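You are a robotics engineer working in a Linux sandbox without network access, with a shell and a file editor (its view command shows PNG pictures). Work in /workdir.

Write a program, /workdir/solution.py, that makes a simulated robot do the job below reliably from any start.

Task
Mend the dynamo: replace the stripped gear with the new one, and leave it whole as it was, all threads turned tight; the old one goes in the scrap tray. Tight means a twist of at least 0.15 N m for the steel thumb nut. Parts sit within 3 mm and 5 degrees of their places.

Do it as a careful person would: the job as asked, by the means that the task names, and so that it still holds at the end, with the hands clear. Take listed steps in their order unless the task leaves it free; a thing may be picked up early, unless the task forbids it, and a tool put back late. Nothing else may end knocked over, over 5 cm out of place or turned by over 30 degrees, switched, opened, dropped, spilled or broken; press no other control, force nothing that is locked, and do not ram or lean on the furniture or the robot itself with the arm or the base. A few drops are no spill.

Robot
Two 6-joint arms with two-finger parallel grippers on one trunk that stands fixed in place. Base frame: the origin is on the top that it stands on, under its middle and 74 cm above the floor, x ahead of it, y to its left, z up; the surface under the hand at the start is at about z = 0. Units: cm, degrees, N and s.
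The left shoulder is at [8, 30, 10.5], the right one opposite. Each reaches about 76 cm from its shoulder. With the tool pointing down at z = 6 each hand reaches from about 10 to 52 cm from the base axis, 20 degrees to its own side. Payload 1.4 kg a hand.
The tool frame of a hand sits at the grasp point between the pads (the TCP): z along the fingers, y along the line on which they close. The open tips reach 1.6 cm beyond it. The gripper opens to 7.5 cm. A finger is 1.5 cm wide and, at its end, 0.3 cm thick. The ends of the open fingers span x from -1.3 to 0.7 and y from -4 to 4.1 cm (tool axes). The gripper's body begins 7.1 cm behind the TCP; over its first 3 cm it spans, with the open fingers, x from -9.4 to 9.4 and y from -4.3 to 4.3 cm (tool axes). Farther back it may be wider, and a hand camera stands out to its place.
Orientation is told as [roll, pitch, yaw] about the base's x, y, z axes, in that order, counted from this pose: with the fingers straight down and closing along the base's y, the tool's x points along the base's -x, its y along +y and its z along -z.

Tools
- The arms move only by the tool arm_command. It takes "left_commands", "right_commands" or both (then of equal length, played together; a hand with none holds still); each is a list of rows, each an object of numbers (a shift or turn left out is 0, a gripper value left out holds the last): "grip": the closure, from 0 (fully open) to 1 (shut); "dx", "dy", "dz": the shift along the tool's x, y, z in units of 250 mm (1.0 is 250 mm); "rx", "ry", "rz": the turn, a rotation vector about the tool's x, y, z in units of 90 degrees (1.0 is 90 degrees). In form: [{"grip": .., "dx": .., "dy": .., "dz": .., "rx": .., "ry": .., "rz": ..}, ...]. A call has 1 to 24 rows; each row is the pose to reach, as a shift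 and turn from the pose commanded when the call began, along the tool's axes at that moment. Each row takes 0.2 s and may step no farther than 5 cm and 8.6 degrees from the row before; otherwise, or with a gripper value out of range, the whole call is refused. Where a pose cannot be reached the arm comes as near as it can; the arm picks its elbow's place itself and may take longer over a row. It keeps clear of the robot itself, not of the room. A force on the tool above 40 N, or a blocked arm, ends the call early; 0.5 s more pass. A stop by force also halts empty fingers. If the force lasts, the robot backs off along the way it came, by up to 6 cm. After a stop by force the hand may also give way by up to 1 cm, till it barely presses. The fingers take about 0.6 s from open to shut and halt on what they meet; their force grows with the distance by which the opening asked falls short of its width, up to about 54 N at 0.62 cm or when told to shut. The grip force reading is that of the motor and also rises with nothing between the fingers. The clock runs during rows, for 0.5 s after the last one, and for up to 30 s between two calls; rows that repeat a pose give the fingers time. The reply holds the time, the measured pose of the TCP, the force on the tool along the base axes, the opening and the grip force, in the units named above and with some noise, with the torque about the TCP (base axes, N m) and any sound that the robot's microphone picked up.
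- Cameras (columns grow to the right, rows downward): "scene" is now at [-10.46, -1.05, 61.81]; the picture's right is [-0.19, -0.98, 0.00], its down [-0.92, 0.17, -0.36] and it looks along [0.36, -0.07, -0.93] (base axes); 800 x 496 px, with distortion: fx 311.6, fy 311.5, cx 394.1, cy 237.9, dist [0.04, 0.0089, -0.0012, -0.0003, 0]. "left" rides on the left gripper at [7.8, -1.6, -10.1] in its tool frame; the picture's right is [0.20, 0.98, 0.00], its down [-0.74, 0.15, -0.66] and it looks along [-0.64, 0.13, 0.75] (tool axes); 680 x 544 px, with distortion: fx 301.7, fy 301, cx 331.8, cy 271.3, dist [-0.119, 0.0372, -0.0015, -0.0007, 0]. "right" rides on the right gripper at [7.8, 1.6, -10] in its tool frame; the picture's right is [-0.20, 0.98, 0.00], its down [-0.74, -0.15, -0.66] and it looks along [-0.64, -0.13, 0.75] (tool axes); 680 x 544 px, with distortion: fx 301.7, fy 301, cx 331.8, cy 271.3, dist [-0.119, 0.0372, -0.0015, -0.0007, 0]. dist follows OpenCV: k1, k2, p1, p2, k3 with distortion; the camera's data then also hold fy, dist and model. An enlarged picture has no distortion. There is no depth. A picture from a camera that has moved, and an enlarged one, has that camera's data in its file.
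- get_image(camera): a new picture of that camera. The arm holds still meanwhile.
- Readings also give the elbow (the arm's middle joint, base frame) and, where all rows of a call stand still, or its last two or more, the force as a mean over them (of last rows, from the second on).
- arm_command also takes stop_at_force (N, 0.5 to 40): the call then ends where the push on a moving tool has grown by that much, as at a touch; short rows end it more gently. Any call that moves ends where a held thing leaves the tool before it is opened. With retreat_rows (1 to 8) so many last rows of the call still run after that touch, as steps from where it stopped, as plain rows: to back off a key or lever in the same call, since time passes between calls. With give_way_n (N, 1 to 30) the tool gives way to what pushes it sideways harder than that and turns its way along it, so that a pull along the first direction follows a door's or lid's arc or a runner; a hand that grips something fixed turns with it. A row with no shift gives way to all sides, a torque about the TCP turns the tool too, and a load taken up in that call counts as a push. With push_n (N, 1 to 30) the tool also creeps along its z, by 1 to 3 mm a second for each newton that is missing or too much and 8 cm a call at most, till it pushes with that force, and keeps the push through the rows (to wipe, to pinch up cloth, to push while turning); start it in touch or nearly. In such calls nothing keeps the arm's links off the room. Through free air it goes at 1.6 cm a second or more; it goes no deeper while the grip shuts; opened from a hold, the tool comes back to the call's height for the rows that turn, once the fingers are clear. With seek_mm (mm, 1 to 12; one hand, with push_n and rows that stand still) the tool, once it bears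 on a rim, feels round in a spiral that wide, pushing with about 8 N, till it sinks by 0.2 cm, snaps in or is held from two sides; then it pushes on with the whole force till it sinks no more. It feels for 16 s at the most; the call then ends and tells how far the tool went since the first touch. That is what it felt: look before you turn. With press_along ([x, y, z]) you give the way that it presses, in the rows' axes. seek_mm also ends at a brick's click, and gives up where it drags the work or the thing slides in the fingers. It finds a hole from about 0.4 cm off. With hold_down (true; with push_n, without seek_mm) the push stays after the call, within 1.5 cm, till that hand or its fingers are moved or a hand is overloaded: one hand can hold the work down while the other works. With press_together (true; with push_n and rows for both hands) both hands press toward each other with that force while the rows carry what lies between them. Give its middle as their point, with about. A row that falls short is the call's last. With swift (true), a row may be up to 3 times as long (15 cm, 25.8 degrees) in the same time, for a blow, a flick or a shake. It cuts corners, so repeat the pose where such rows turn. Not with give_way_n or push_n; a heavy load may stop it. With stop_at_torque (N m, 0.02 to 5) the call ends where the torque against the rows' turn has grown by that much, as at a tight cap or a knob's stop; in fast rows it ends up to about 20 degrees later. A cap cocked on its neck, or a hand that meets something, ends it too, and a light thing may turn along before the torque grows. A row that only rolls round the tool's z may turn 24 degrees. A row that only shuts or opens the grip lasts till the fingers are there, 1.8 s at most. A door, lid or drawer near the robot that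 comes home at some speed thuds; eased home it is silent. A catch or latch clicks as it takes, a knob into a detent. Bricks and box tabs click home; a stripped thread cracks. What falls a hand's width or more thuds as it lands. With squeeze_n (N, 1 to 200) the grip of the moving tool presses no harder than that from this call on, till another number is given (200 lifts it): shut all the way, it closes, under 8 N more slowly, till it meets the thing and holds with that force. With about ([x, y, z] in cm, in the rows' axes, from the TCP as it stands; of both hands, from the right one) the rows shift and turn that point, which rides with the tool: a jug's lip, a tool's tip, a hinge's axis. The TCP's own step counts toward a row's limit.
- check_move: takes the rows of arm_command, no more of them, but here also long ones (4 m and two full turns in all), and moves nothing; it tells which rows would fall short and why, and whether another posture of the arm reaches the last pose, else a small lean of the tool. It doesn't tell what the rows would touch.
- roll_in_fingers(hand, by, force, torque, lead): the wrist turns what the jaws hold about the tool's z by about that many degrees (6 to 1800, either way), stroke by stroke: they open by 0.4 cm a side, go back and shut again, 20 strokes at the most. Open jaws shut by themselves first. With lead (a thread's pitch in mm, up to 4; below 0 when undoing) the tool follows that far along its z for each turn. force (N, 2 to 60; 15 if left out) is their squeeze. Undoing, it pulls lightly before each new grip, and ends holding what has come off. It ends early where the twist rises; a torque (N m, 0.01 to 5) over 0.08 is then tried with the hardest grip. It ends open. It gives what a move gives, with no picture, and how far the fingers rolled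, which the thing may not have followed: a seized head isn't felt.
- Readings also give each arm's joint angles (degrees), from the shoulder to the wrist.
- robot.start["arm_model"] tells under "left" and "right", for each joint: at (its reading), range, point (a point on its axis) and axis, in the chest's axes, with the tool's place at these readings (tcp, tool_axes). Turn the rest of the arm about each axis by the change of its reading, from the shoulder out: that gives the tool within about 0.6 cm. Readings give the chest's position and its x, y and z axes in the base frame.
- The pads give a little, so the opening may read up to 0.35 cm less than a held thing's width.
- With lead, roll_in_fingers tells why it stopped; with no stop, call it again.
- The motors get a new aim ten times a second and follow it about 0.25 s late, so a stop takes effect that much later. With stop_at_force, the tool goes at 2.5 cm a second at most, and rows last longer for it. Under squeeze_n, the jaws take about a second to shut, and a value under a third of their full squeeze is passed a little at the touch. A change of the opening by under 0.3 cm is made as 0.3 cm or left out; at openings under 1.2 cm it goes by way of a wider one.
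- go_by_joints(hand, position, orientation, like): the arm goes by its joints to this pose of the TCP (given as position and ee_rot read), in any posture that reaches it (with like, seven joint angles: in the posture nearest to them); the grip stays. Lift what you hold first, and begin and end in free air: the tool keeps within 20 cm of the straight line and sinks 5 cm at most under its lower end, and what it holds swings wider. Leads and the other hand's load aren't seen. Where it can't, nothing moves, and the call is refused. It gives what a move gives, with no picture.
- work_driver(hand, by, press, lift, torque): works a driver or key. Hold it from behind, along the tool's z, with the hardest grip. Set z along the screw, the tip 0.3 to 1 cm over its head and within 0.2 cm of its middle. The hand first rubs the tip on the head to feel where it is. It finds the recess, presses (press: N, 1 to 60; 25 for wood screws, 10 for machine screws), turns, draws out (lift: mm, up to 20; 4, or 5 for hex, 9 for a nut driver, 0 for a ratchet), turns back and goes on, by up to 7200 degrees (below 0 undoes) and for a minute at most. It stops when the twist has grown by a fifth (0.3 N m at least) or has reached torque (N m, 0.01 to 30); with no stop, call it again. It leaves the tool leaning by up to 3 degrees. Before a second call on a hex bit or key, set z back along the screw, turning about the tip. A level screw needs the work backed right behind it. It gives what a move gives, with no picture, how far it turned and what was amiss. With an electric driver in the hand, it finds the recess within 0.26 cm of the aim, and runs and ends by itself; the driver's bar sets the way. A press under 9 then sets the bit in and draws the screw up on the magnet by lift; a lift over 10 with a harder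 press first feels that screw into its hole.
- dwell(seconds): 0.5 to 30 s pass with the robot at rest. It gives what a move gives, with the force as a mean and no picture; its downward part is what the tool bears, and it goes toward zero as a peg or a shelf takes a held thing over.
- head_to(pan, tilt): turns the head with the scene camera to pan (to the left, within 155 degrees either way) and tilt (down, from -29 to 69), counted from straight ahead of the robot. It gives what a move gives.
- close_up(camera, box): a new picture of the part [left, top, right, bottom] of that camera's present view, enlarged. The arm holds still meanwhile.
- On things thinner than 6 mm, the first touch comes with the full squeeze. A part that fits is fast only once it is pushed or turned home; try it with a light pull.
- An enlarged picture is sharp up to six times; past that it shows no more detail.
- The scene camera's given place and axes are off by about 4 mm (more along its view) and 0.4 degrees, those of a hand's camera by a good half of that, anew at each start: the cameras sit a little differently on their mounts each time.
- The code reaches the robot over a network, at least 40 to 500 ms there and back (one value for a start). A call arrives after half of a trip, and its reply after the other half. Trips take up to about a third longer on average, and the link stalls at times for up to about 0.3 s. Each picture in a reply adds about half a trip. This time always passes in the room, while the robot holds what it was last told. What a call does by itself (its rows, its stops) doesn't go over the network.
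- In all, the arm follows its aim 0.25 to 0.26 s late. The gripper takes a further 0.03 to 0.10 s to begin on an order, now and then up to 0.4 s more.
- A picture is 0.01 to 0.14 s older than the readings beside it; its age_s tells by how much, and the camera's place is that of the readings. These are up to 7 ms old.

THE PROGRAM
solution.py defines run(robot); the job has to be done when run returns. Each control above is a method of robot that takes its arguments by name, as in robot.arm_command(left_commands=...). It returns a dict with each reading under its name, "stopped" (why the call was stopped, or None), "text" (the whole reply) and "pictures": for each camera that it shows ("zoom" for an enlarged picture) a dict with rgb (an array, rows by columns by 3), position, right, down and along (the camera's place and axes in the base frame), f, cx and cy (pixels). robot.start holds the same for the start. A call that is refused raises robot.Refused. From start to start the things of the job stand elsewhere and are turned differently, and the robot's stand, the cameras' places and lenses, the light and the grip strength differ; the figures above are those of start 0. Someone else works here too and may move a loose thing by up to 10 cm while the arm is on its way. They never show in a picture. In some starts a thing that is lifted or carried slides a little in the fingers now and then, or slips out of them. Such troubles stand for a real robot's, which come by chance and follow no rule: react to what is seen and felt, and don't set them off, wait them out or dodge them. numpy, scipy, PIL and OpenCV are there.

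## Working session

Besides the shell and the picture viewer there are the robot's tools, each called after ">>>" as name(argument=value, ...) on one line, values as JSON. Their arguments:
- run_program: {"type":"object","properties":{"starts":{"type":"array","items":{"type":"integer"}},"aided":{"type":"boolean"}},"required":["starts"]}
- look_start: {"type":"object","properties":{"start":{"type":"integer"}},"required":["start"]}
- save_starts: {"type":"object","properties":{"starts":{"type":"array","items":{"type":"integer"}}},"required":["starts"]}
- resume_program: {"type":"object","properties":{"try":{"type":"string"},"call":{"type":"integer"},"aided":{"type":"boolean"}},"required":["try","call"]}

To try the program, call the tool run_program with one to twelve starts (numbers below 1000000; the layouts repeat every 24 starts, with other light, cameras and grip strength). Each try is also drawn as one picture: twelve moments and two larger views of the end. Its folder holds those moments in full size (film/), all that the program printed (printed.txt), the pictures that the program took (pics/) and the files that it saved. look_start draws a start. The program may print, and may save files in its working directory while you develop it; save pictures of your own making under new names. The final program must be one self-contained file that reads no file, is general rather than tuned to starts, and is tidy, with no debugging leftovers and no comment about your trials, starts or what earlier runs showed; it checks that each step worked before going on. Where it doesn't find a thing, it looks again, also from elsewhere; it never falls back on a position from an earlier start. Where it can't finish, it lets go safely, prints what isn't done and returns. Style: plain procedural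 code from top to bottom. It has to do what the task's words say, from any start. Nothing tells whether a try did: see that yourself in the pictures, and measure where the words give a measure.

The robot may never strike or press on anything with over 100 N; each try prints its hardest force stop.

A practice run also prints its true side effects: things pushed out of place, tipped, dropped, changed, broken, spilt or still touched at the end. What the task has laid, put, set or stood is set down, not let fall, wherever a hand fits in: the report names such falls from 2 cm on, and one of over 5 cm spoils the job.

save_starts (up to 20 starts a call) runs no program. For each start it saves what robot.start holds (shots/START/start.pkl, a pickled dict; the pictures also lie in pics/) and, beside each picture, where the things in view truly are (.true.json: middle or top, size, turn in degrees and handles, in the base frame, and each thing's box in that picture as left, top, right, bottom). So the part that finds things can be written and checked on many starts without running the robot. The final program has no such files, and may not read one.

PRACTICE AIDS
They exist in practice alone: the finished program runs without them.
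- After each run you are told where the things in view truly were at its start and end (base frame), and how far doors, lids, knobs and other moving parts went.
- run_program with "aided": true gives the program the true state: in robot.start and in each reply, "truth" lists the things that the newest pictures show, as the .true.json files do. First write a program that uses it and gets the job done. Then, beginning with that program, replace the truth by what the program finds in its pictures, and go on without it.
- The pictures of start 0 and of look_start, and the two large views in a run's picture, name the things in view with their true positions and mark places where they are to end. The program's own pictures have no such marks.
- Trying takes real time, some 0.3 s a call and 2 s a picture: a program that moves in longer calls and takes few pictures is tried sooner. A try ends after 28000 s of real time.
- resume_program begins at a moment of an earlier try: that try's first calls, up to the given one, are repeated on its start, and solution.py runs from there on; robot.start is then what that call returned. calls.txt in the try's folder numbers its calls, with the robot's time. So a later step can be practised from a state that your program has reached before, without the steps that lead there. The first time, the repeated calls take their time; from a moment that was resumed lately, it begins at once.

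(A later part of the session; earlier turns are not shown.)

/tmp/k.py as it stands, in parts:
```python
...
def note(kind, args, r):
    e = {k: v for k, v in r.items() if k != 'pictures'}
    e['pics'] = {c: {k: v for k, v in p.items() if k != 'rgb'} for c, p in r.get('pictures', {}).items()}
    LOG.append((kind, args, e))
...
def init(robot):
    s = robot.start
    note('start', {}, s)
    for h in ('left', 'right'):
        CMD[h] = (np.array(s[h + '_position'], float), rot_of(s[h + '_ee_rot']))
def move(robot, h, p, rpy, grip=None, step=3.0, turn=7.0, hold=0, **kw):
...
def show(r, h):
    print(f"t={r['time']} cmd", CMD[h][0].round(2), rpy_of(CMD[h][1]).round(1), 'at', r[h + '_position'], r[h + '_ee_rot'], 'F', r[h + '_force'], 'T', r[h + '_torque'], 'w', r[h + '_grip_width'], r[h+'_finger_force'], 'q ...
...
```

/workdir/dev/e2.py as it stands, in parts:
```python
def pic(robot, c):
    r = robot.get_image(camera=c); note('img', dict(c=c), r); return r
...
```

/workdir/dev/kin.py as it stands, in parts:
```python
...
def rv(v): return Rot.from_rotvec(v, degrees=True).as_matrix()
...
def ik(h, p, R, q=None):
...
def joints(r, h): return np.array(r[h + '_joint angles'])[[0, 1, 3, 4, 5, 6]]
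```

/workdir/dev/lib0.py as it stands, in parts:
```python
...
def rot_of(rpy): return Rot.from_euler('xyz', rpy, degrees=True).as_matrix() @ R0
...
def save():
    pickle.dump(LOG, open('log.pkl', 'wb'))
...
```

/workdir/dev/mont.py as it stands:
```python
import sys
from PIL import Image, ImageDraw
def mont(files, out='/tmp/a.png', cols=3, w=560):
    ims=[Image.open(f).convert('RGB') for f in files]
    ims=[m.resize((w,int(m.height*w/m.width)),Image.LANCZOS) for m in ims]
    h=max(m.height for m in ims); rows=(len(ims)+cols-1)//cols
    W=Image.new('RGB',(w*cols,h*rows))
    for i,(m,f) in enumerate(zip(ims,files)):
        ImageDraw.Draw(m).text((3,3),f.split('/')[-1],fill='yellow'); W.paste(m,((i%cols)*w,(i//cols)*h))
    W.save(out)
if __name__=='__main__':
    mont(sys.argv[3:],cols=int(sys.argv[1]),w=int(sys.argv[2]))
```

View /tmp/a.png

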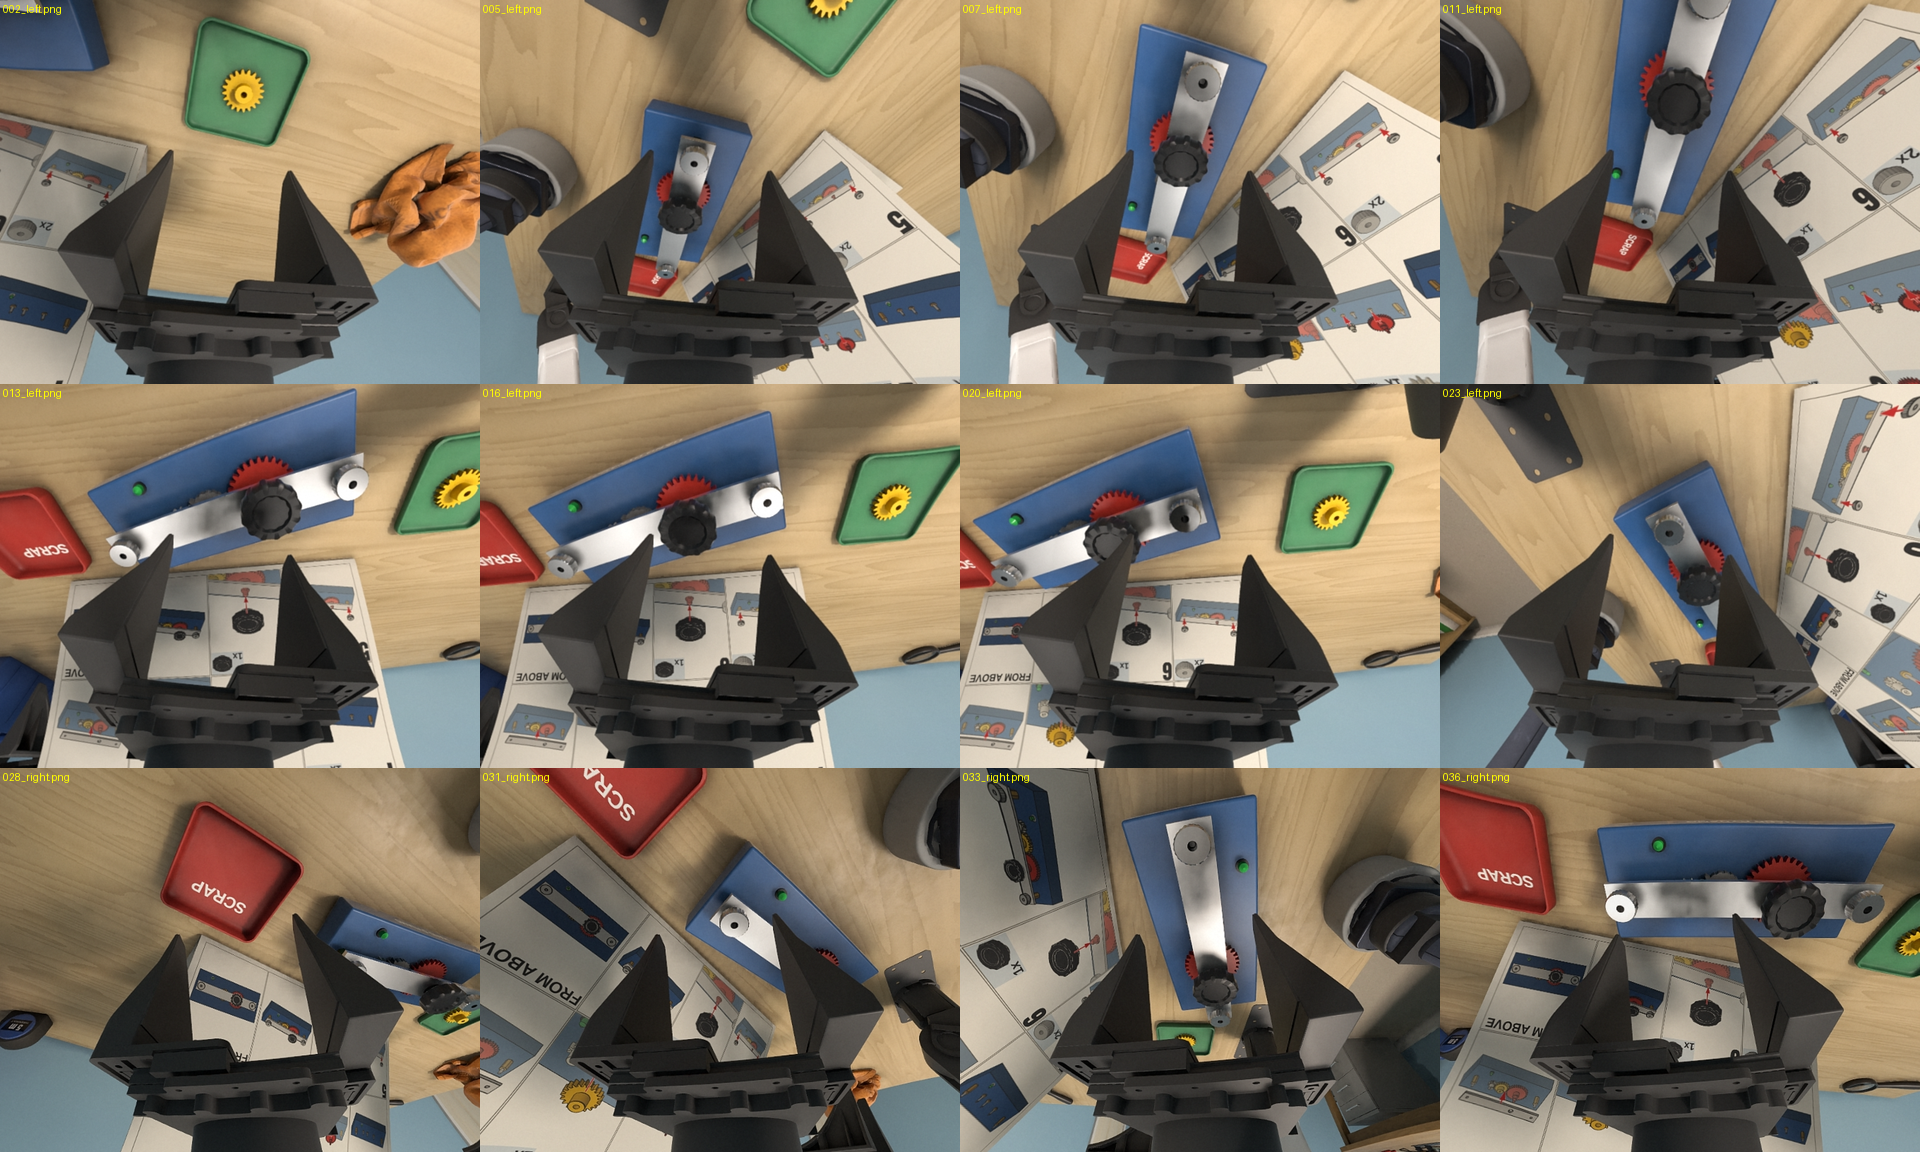

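```bash
cd /workdir/dev; python3 mont.py 2 900 ../runs/004_start0/pics/{008_zoom,017_zoom,009_scene,018_scene}.png; cat ../runs/004_start0/pics/017_zoom.json; python3 -c "
from PIL import Image; print(Image.open('../runs/004_start0/pics/017_zoom.png').size)"
```

```text
{"position": [10.13, 10.18, 23.61], "right": [0.1502, 0.9887, 0.006], "down": [0.747, -0.1174, 0.6544], "along": [0.6477, -0.0938, -0.7562], "f": 693.8, "cx": 343.9, "cy": 393.9, "age_s": 0.023}(680, 545)
```

View /tmp/a.png

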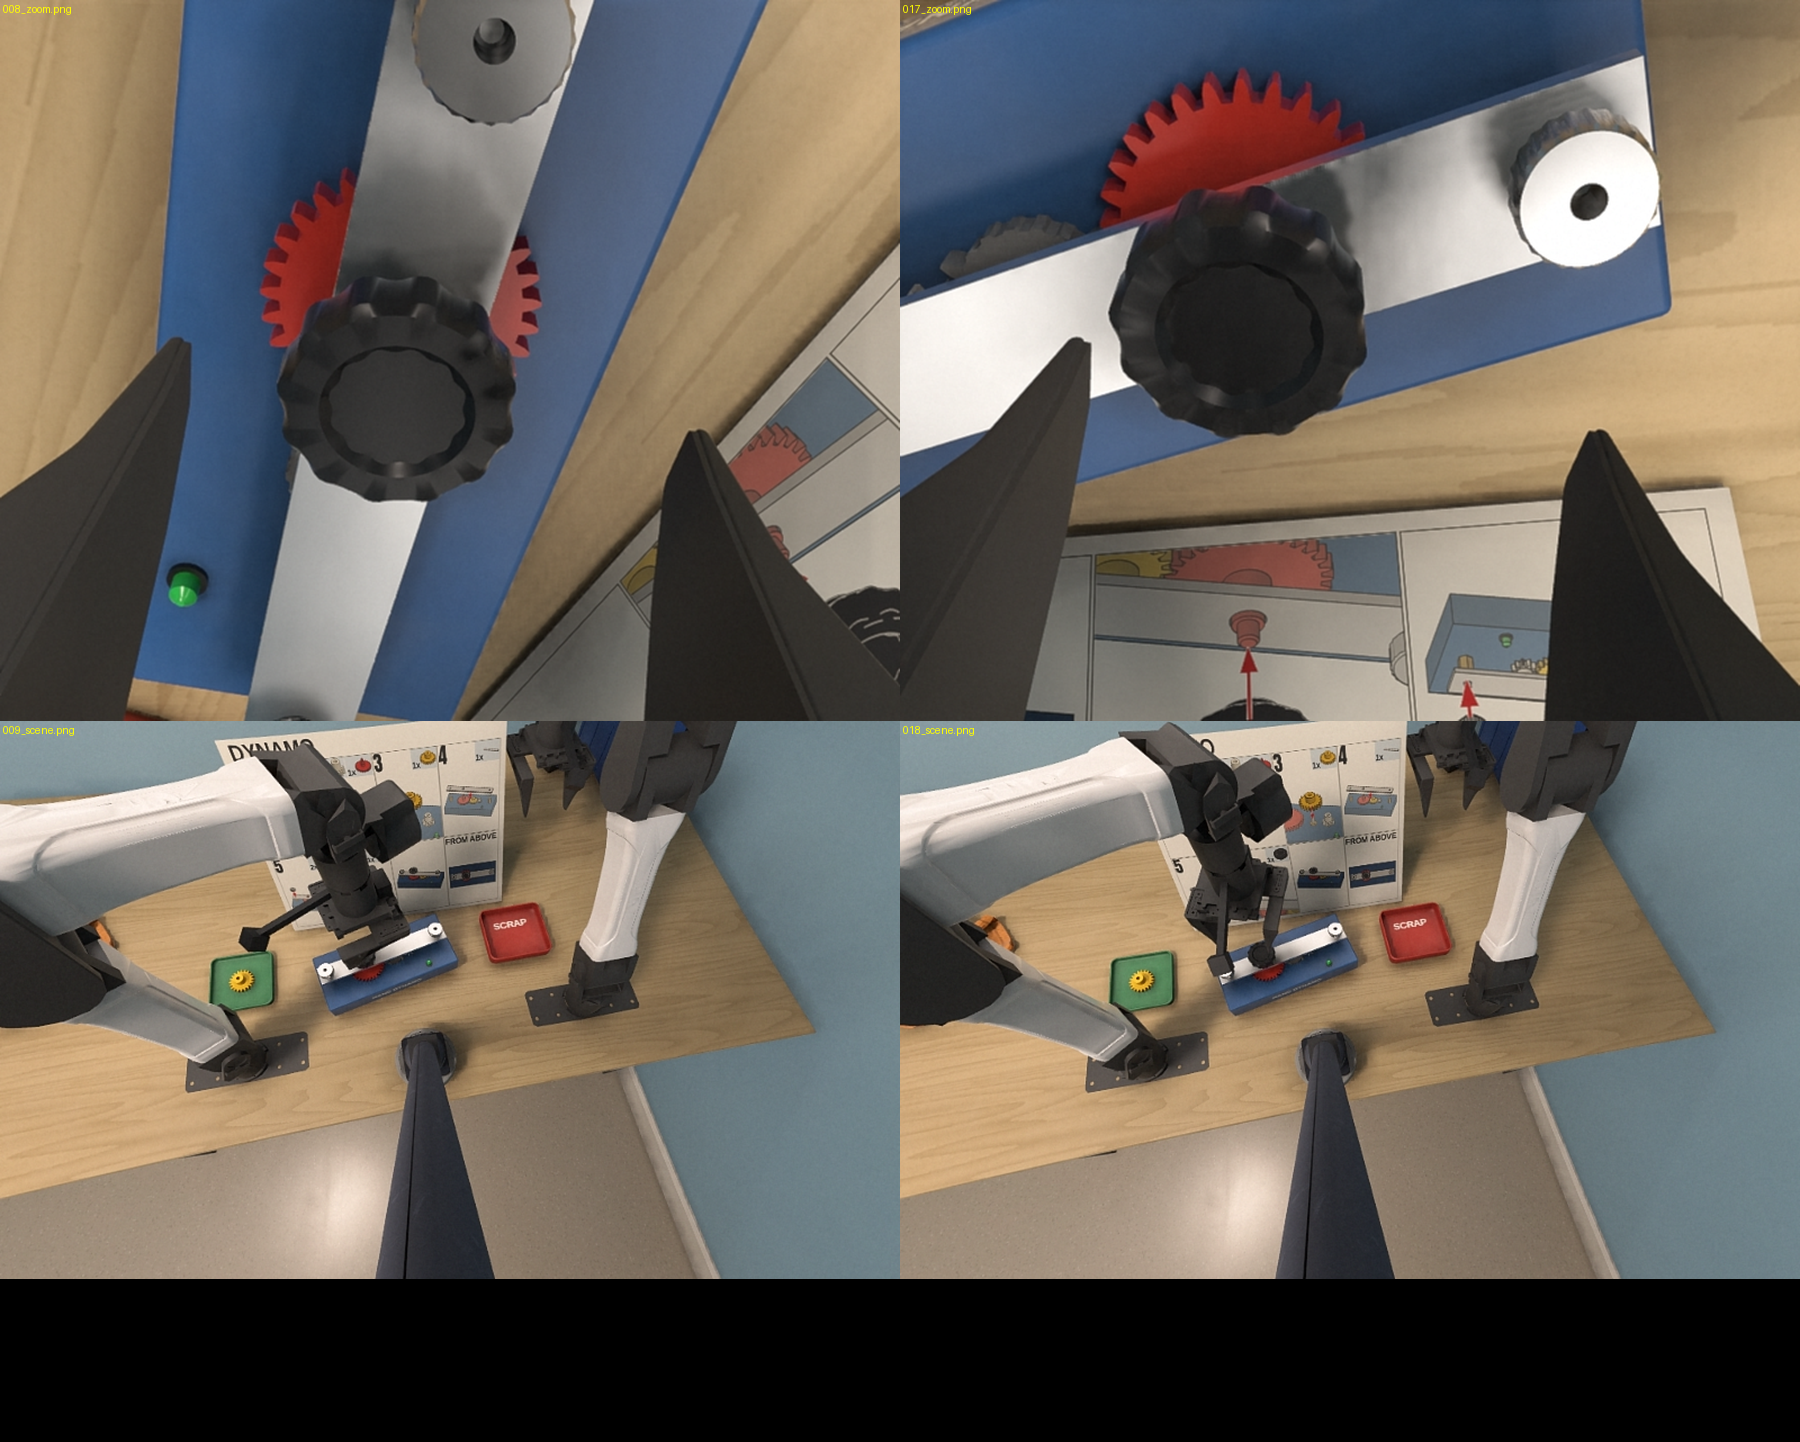

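```bash
cd /workdir/dev; cat > vis0.py <<'EOF'
import cv2
from scipy.ndimage import map_coordinates
def pose(R, p):
    T = np.eye(4); T[:3, :3] = R; T[:3, 3] = p; return T
def nudge(x):
    return pose(rv(x[3:6]), x[:3])
def carry(T, P): return np.asarray(P, float) @ T[:3, :3].T + T[:3, 3]
inv = np.linalg.inv
def cam_pose(pic): return pose(np.array([pic['right'], pic['down'], pic['along']], float).T, pic['position'])
def square(T):
    u, _, vt = np.linalg.svd(T[:3, :3]); return pose(u @ vt, T[:3, 3])
def project(pic, P):
    z = np.maximum(P[..., 2], 0.5); x, y = P[..., 0] / z, P[..., 1] / z
    if pic.get('dist') is not None:
        k1, k2, p1, p2, k3 = pic['dist']
        r2 = np.minimum(x * x + y * y, 3.0); k = 1 + r2 * (k1 + r2 * (k2 + r2 * k3))
        x, y = x * k + 2 * p1 * x * y + p2 * (r2 + 2 * x * x), y * k + p1 * (r2 + 2 * y * y) + 2 * p2 * x * y
    return np.stack([pic['f'] * x + pic['cx'], pic.get('fy', pic['f']) * y + pic['cy']], -1)
def rays(pic, px):
    px = np.asarray(px, float); f = np.array([pic['f'], pic.get('fy', pic['f'])])
    P = np.concatenate([(px - [pic['cx'], pic['cy']]) / f, np.ones(px.shape[:-1] + (1,))], -1)
    for _ in range(12): P[..., :2] += (px - project(pic, P)) / f
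    return P
def sample(img, px):
    px = np.asarray(px, np.float32); sh = px.shape[:-1]; q = px.reshape(-1, 2)
    if img.ndim == 2: return map_coordinates(img, [q[:, 1], q[:, 0]], order=1, mode='nearest').reshape(sh)
    return np.stack([sample(img[..., c], px) for c in range(img.shape[2])], -1)
def within(pic, px, m=3):
    h, w = pic['rgb'].shape[:2]
    return (px[..., 0] > m) & (px[..., 0] < w - 1 - m) & (px[..., 1] > m) & (px[..., 1] < h - 1 - m)
def unit(v): return v / np.maximum(np.linalg.norm(v, axis=-1, keepdims=True), 1e-9)
def blueness(rgb):
    c = cv2.GaussianBlur(rgb.astype(np.float32), (0, 0), 0.7)
    return (c[..., 2] - c[..., 0]) / (c[..., 2] + c[..., 0] + 20)
def box_outline(lo, hi, r, eye, gap=0.35):
    lo, hi = np.array(lo, float) + r, np.array(hi, float) - r
    pts, out, tag = [], [], []
    for a in range(3):
        b, c = (a + 1) % 3, (a + 2) % 3
        for sb in (-1, 1):
            for sc in (-1, 1):
                e = np.zeros(3); e[b] = hi[b] if sb > 0 else lo[b]; e[c] = hi[c] if sc > 0 else lo[c]
                d = eye - e; d[a] = 0; L = np.linalg.norm(d); d /= L
                for s in (-1, 1):
                    n = np.zeros(3); n[b], n[c] = s * d[c], -s * d[b]
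                    n = n * np.sqrt(1 - (r / L) ** 2) + d * r / L
                    if n[b] * sb > 0 and n[c] * sc > 0:
                        t = np.linspace(lo[a] + 0.1, hi[a] - 0.1, max(2, int((hi[a] - lo[a]) / gap)))
                        P = np.tile(e + r * n, (len(t), 1)); P[:, a] = t
                        pts.append(P); out.append(np.tile(n, (len(t), 1))); tag.append(np.tile(np.eye(3)[a], (len(t), 1)))
    return np.vstack(pts), np.vstack(out), np.vstack(tag)
def normals(pic, T, P, N, D):
    a = project(pic, carry(T, P)); t = unit(project(pic, carry(T, P + 0.02 * D)) - a)
    n = np.stack([t[:, 1], -t[:, 0]], -1)
    return a, n * np.sign(np.sum(n * (project(pic, carry(T, P + 0.02 * N)) - a), -1))[:, None]
def step_search(feat, a, n, reach, level, half=3):
    t = np.arange(-reach - half, reach + half + 0.01, 0.5)
    prof = sample(feat, a[:, None] + n[:, None] * t[None, :, None])
    k = 2 * half
    cs = np.cumsum(np.pad(prof, ((0, 0), (1, 0))), 1)
    i = np.arange(k, len(t) - k)
    ins = (cs[:, i] - cs[:, i - k]) / k; outs = (cs[:, i + k + 1] - cs[:, i + 1]) / k
    sc = (ins - outs) * (ins > level) * (outs < level) * (1 - 0.3 * np.abs(t[i]) / reach)
    j = sc.argmax(1); r = np.arange(len(a))
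    return t[i][j], sc[r, j]
def refine_edge(rgbf, a, n, t0, w=2.0):
    t = np.linspace(-w - 1, w + 1, 25)
    prof = sample(rgbf, a[:, None] + n[:, None] * (t0[:, None] + t[None])[..., None])
    ci, co = prof[:, :4].mean(1), prof[:, -4:].mean(1)
    d = ci - co
    al = np.clip(np.einsum('ijk,ik->ij', prof - co[:, None], d) / (np.sum(d * d, 1)[:, None] + 1e-6), 0, 1)
    return t0 + (al.mean(1) - 0.5) * (t[-1] - t[0]) * 25 / 24, np.linalg.norm(d, axis=1)
def solve(fn, x0, scale, prior, steps=6):
    x = np.array(x0, float); W = np.diag(1 / np.asarray(prior, float) ** 2)
    for _ in range(steps):
        e = fn(x); J = np.stack([(fn(x + d) - e) / 1e-4 for d in np.eye(len(x)) * 1e-4], 1)
        w = 1 / (1 + (e / scale) ** 2) ** 2 / scale ** 2
        H = J.T @ (J * w[:, None]) + W
        x = x - np.linalg.solve(H, J.T @ (w * e) + W @ x)
    return x, fn(x), H
CASE = dict(L=12.25, W=5.5, H=3.8, r=0.25)
def case_edges(pic, T, reach, g=CASE):
    eye = inv(T)[:3, 3]
    P, N, D = box_outline([-g['L'], -g['W'], 0], [g['L'], g['W'], g['H']], g['r'], eye)
    a, n = normals(pic, T, P, N, D)
    if 'blue' not in pic: pic['blue'] = blueness(pic['rgb']); pic['rgbf'] = pic['rgb'].astype(np.float32)
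    t, sc = step_search(pic['blue'], a, n, reach, 0.17)
    ok = within(pic, a + n * t[:, None], 6) & (sc > 0.15) & (carry(T, P)[:, 2] > 2)
    if reach < 5:
        t, _ = refine_edge(pic['rgbf'], a, n, t)
    return P[ok], (a + n * t[:, None])[ok], n[ok], N[ok], D[ok]
def fit_case(pic, T, reaches=(40, 25, 15, 8, 4, 3, 3)):
    for reach in reaches:
        P, m, n, _, _ = case_edges(pic, T, reach)
        x, e, H = solve(lambda x: np.sum((project(pic, carry(nudge(x) @ T, P)) - m) * n, 1), np.zeros(6), max(reach / 3, 0.7), [0.6] * 3 + [4] * 3)
        T = nudge(x) @ T
    return T, e, m
EOF
cat > off.py <<'EOF'
import json, glob
from PIL import Image, ImageDraw
def load_run(d):
    L = pickle.load(open(d + '/log.pkl', 'rb')); out = []; last = None
    for i, (k, a, e) in enumerate(L):
        if 'left_position' in e: last = e
        for c, p in e['pics'].items():
            p = dict(p); p['rgb'] = np.array(Image.open(f'{d}/pics/{i:03d}_{c}.png').convert('RGB')); p['name'] = f'{i:03d}_{c}'; p['cam'] = a.get('c', c); p['read'] = last
            out.append(p)
    return L, out
def overlay(pic, sets, out=None, z=2):
    m = Image.fromarray(pic['rgb']).resize((pic['rgb'].shape[1] * z, pic['rgb'].shape[0] * z), Image.BICUBIC); d = ImageDraw.Draw(m)
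    for px, col in sets:
        for x, y in (np.asarray(px).reshape(-1, 2) + 0.5) * z - 0.5: d.rectangle([x - 0.6, y - 0.6, x + 0.6, y + 0.6], fill=col)
    if out: m.save(out)
    return m
def tool_pose(r, h): return pose(rot_of(r[h + '_ee_rot']), r[h + '_position'])
np.set_printoptions(linewidth=200, suppress=True, precision=3)
EOF
cat > t1.py <<'EOF'
L, pics = load_run('../runs/004_start0')
DYN = pose(rv([0, 0, -77]), [19.1, 4.2, 0])
fs=[]
for p in pics:
    if p['name'][4:] in ('left', 'right') and p['name'][:3] not in ('000', '002'):
        C = square(cam_pose(p)); T0 = inv(C) @ DYN
        T, e, m = fit_case(p, T0)
        Ct = DYN @ inv(T); Tt = Ct @ inv(C) @ tool_pose(p['read'], p['cam'])
        print(p['name'], len(e), (np.abs(e) < 1).sum(), np.median(np.abs(e)).round(2), 'tcp err', Tt[:3, 3] - p['read'][p['cam'] + '_position'], 'rot', Rot.from_matrix(Ct[:3, :3] @ C[:3, :3].T).as_rotvec(degrees=True), joints(p['read'], p['cam']))
        P, _, _ = box_outline([-12.25, -5.5, 0], [12.25, 5.5, 3.8], 0.25, inv(T)[:3, 3])
        B, _, _ = box_outline([-11.5, -1.6, 6], [11.5, 1.6, 6.5], 0.0, inv(T)[:3, 3])
        f=f"/tmp/o_{p['name']}.png"; fs.append(f)
        overlay(p, [(project(p, carry(T0, P)), 'red'), (project(p, carry(T, P)), 'lime'), (project(p, carry(T, B)), 'magenta'), (m[np.abs(e) > 1], 'yellow')], f, 1)
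from mont import mont
mont(fs[:9], cols=3, w=600)
EOF
cat lib0.py kin.py vis0.py off.py t1.py > tmp.py; python3 tmp.py
```

```text
Traceback (most recent call last):
  File "/workdir/dev/tmp.py", line 182, in <module>
    L, pics = load_run('../runs/004_start0')
              ~~~~~~~~^^^^^^^^^^^^^^^^^^^^^^
  File "/workdir/dev/tmp.py", line 171, in load_run
    p = dict(p); p['rgb'] = np.array(Image.open(f'{d}/pics/{i:03d}_{c}.png').convert('RGB')); p['name'] = f'{i:03d}_{c}'; p['cam'] = a.get('c', c); p['read'] = last
                                     ~~~~~~~~~~^^^^^^^^^^^^^^^^^^^^^^^^^^^^^
FileNotFoundError: [Errno 2] No such file or directory: '../runs/004_start0/pics/004_left.png'
```

View /tmp/a.png

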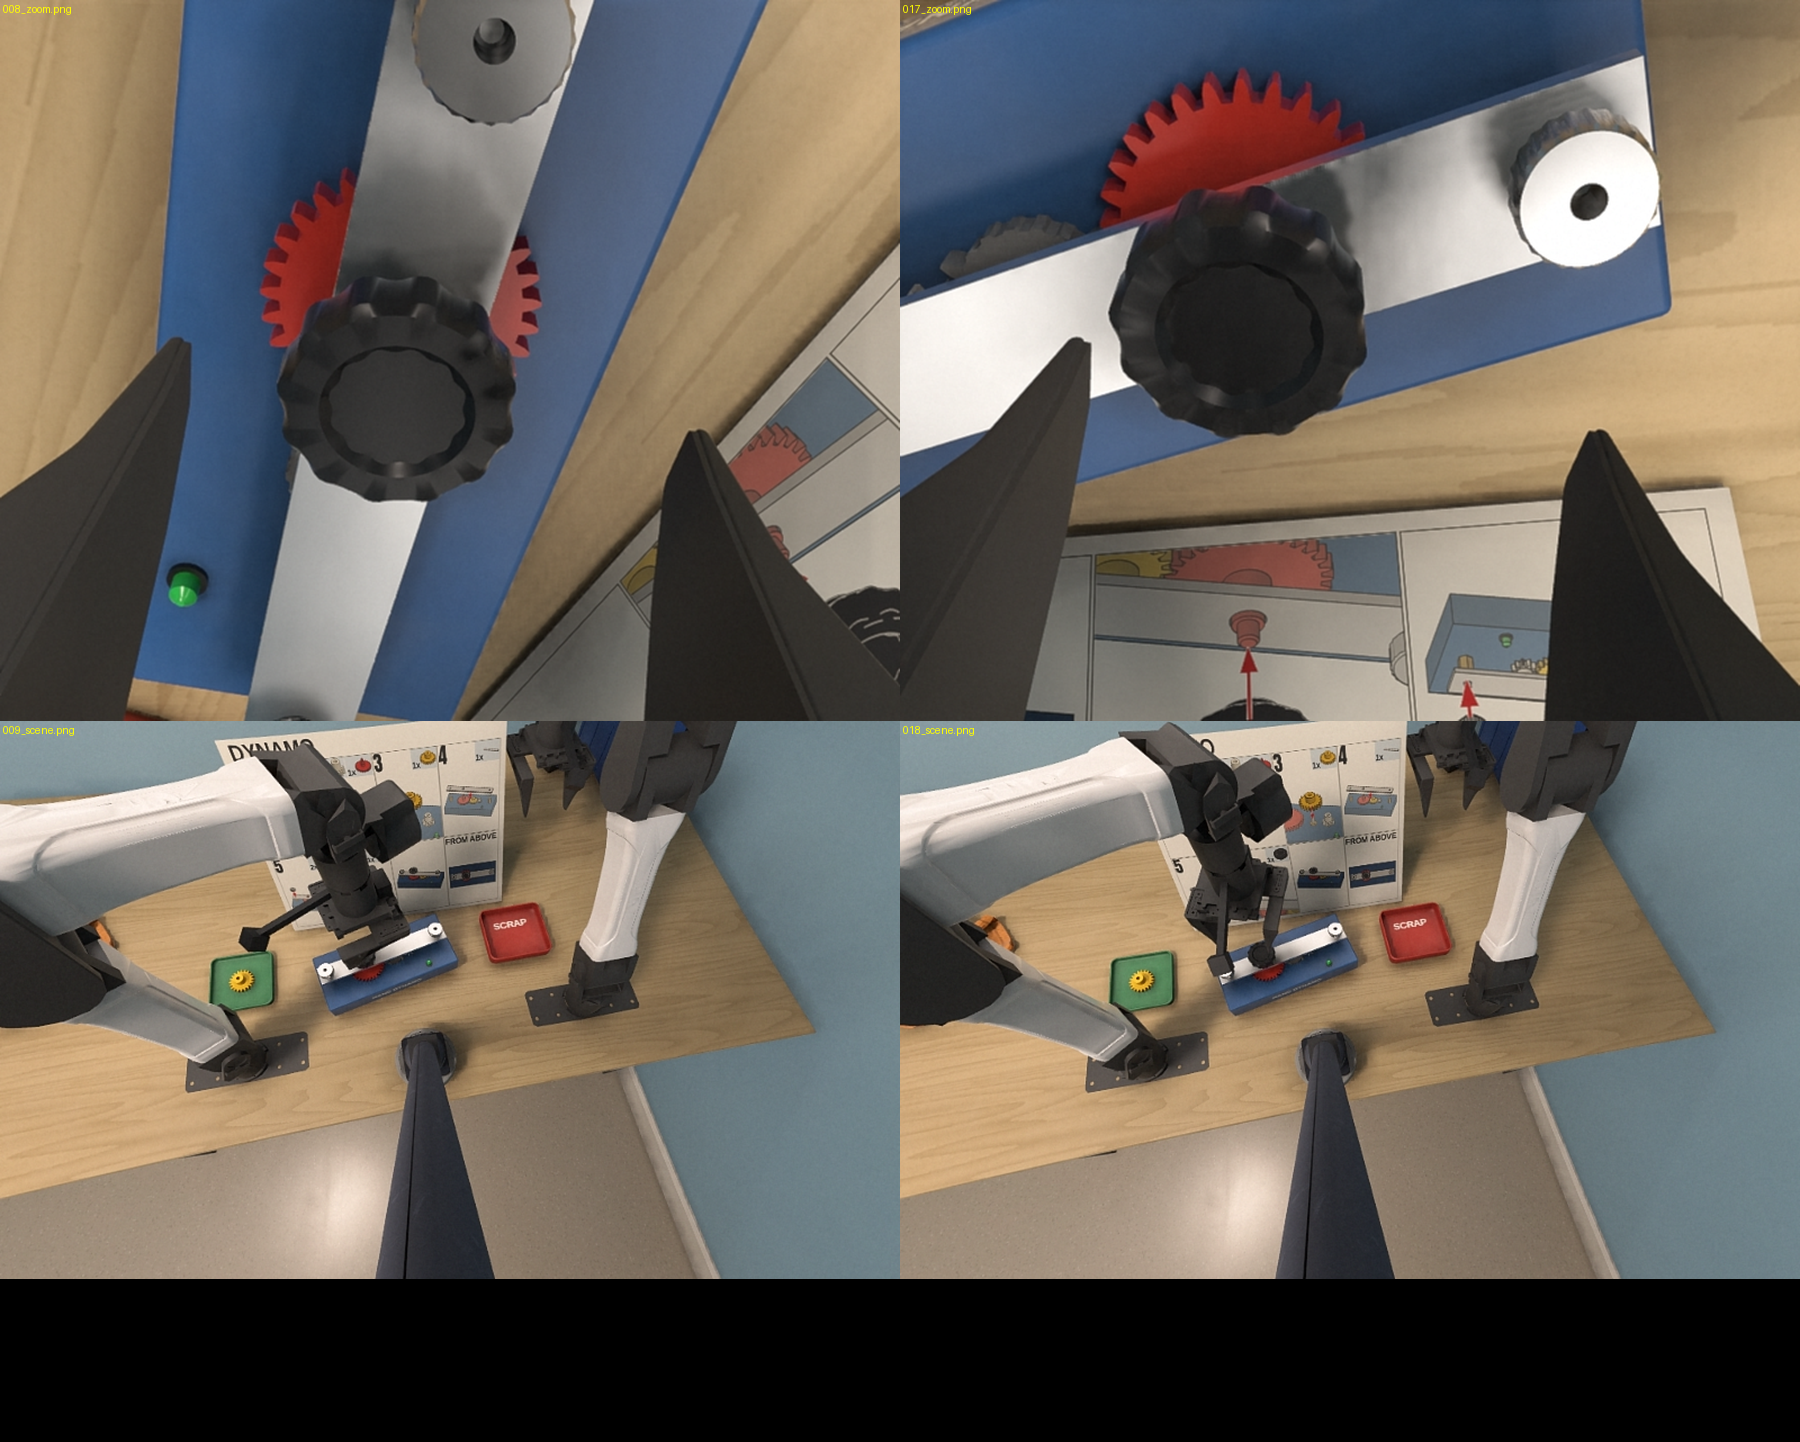

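```bash
cd /workdir/dev; head -12 ../runs/004_start0/calls.txt; python3 - <<'EOF'
import re
s=open('off.py').read()
s=s.replace("""    for i, (k, a, e) in enumerate(L):
""","""    files = {c: sorted(glob.glob(f'{d}/pics/*_{c}.png')) for c in ('left', 'right', 'scene', 'zoom')}
    for i, (k, a, e) in enumerate(L):
""").replace("""p = dict(p); p['rgb'] = np.array(Image.open(f'{d}/pics/{i:03d}_{c}.png').convert('RGB')); p['name'] = f'{i:03d}_{c}';""","""f = files[c].pop(0); p = dict(p); p['rgb'] = np.array(Image.open(f).convert('RGB')); p['name'] = f.split('/')[-1][:-4];""")
open('off.py','w').write(s)
EOF
cat lib0.py kin.py vis0.py off.py t1.py > tmp.py; python3 tmp.py
```

```text
1 1.9 s arm_command
2 2.3 s get_image
3 5.7 s arm_command
4 6.1 s get_image
5 7.8 s arm_command
6 8.2 s get_image
7 8.8 s close_up
8 9.4 s get_image
9 10.9 s arm_command
10 11.3 s get_image
11 14.2 s arm_command
12 14.6 s get_image
005_left 125 111 0.09 tcp err [0.105 0.801 0.088] rot [ 1.267 -0.969  4.109] [ 56.8 -11.8 113.   78.9  90.  -20. ]
007_left 178 151 0.1 tcp err [0.275 0.84  0.153] rot [ 1.089 -0.735  4.089] [ 62.8   2.4 100.   77.8  90.  -14.2]
011_left 120 120 0.07 tcp err [0.323 0.625 0.149] rot [ 1.288 -0.865  4.151] [ 65.2  13.2  87.6  79.1  90.  -11.8]
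013_left 147 136 0.11 tcp err [-0.2    0.096  0.614] rot [ 1.547 -0.724  3.827] [58.1 11.6 89.6 79.1 90.  37.7]
016_left 154 131 0.19 tcp err [-0.102 -0.122  0.471] rot [ 3.702 -0.142  4.052] [ 54.5   1.4 101.   78.   90.1  34.3]
020_left 181 158 0.14 tcp err [-0.262  0.13   0.645] rot [ 3.189 -0.334  4.066] [ 49.3  -8.9 110.4  78.3  90.1  29.2]
023_left 130 129 0.05 tcp err [0.412 0.733 0.097] rot [ 1.059 -0.441  3.981] [ 66.  -11.9 113.   78.9  90.  -53.9]
028_right 87 75 0.23 tcp err [-1.495 -2.863  1.519] rot [-0.991 -2.369  2.071] [ 34.9 -10.5 112.   78.6  89.8  -4.7]
031_right 161 155 0.19 tcp err [ 1.242 -1.702  0.305] rot [-1.996  3.835  2.672] [57.4  9.7 91.6 78.3 89.9 -2.6]
033_right 167 164 0.12 tcp err [ 0.832 -0.823  0.038] rot [-2.586  1.058  2.304] [ 69.2  21.1  78.2  80.4  90.  -33.6]
036_right 156 131 0.29 tcp err [-0.005 -0.432  0.483] rot [-4.863  0.841  2.437] [60.1 20.8 78.7 80.7 90.  39.9]
```

View /tmp/a.png

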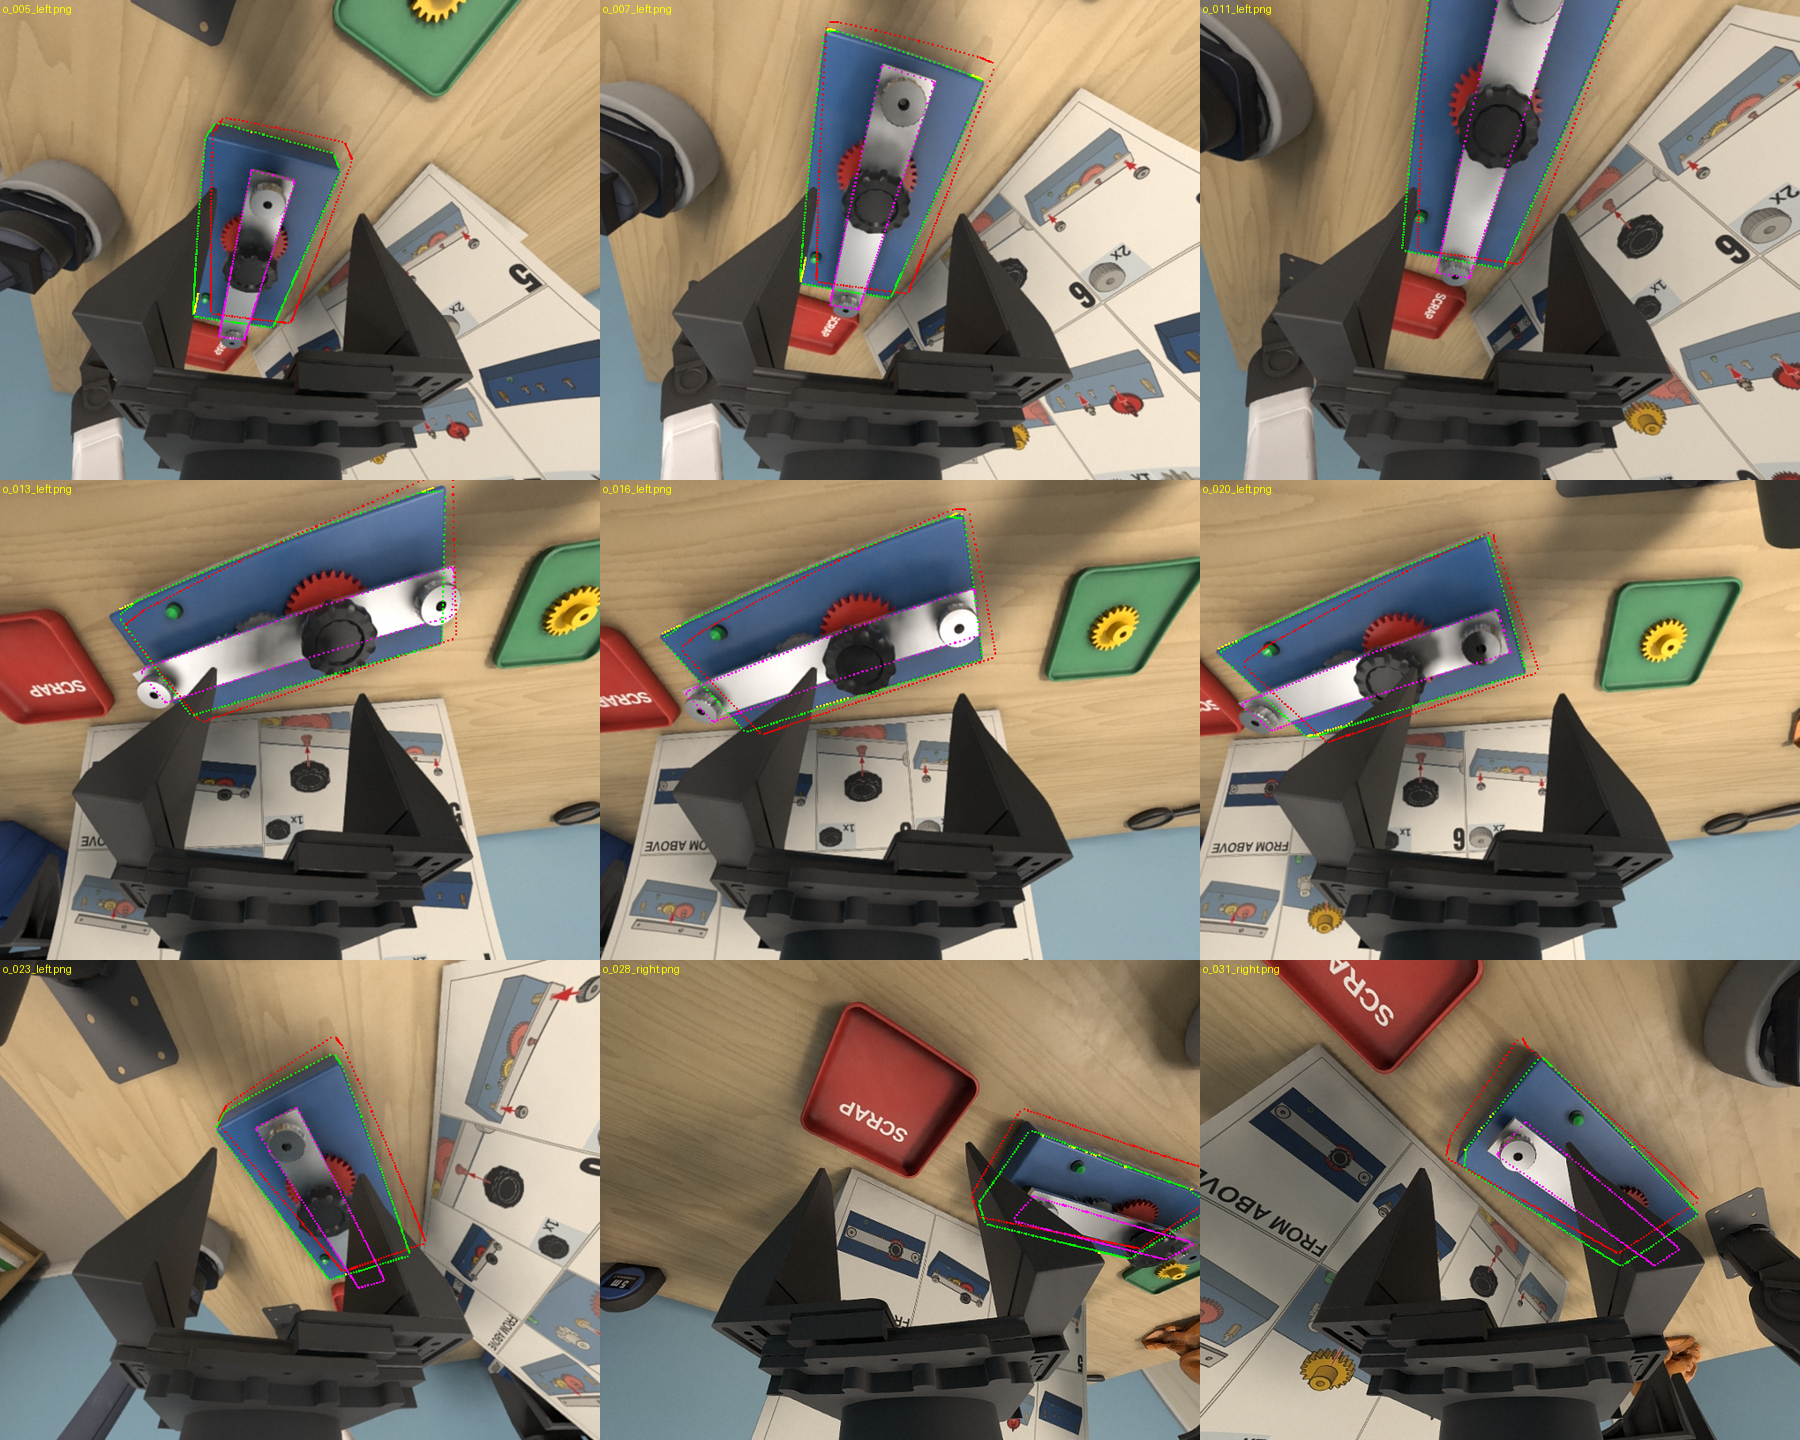

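```bash
cd /workdir/dev; cat >> lib0.py <<'EOF'
def pic(robot, c):
    r = robot.get_image(camera=c); note('img', dict(c=c), r); return r['pictures'][c]
def zoom(robot, c, b):
    r = robot.close_up(camera=c, box=[int(round(v)) for v in b]); note('img', dict(c=c), r); return r['pictures']['zoom']
EOF
cat > e3.py <<'EOF'
def run(robot):
    init(robot)
    h='left'
    r = move(robot, h, [22, 30, 13], [0, 0, 0]); show(r, h)
    r = move(robot, h, [18, 46, 8], [0, 0, 50]); show(r, h)
    for g in (0, 0.35, 0.6, 0.8, 1.0):
        r = move(robot, h, [18, 46, 8], [0, 0, 50], grip=g, hold=3); show(r, h); pic(robot,h)
        if g in (0.6,1.0): zoom(robot,h,[270,170,400,274])
    r = move(robot, h, [22, 30, 14], [0, 0, 0], grip=0.6); show(r, h)
    r = move(robot, h, [20, 12, 14], [0, 0, -90]); show(r, h)
    r = move(robot, h, [20, 8, 22], [0, -60, -90]); show(r, h)
    s=pic(robot,'scene')
    px=project(s,carry(inv(cam_pose(s)),np.array(r['left_position'])))
    zoom(robot,'scene',[px[0]-70,px[1]-43,px[0]+70,px[1]+43])
    r = move(robot, h, [20, 8, 22], [0, -60, -90],grip=1.0); show(r, h)
    R=rot_of([0,-60,-90])@rv([0,0,60])
    r = move(robot, h, [20, 8, 22], R,grip=0.6); show(r, h)
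    zoom(robot,'scene',[px[0]-70,px[1]-43,px[0]+70,px[1]+43])
    R=rot_of([0,-60,-90])@rv([0,0,-60])
    r = move(robot, h, [20, 8, 22], R,grip=0.6); show(r, h)
    zoom(robot,'scene',[px[0]-70,px[1]-43,px[0]+70,px[1]+43])
    save()
EOF
cat lib0.py kin.py vis0.py e3.py > ../solution.py; cat lib0.py kin.py > /tmp/k.py; cat >> /tmp/k.py <<'EOF'
for R in (rot_of([0,-60,-90]),rot_of([0,-60,-90])@rv([0,0,60]),rot_of([0,-60,-90])@rv([0,0,-60])):
    print(ik('left',np.array([20,8,22.]),R).round(1), R[:,2])
EOF
python3 /tmp/k.py
```

```text
[ 35.1 -33.1 121.3  46.9  44.9 -35.4] [ 1.11022302e-16 -8.66025404e-01 -5.00000000e-01]
[ 40.7 -43.6 130.1  45.1  49.  -90.2] [ 1.11022302e-16 -8.66025404e-01 -5.00000000e-01]
[ 26.1 -25.9 120.9  47.8  38.9  14.4] [ 1.11022302e-16 -8.66025404e-01 -5.00000000e-01]
```

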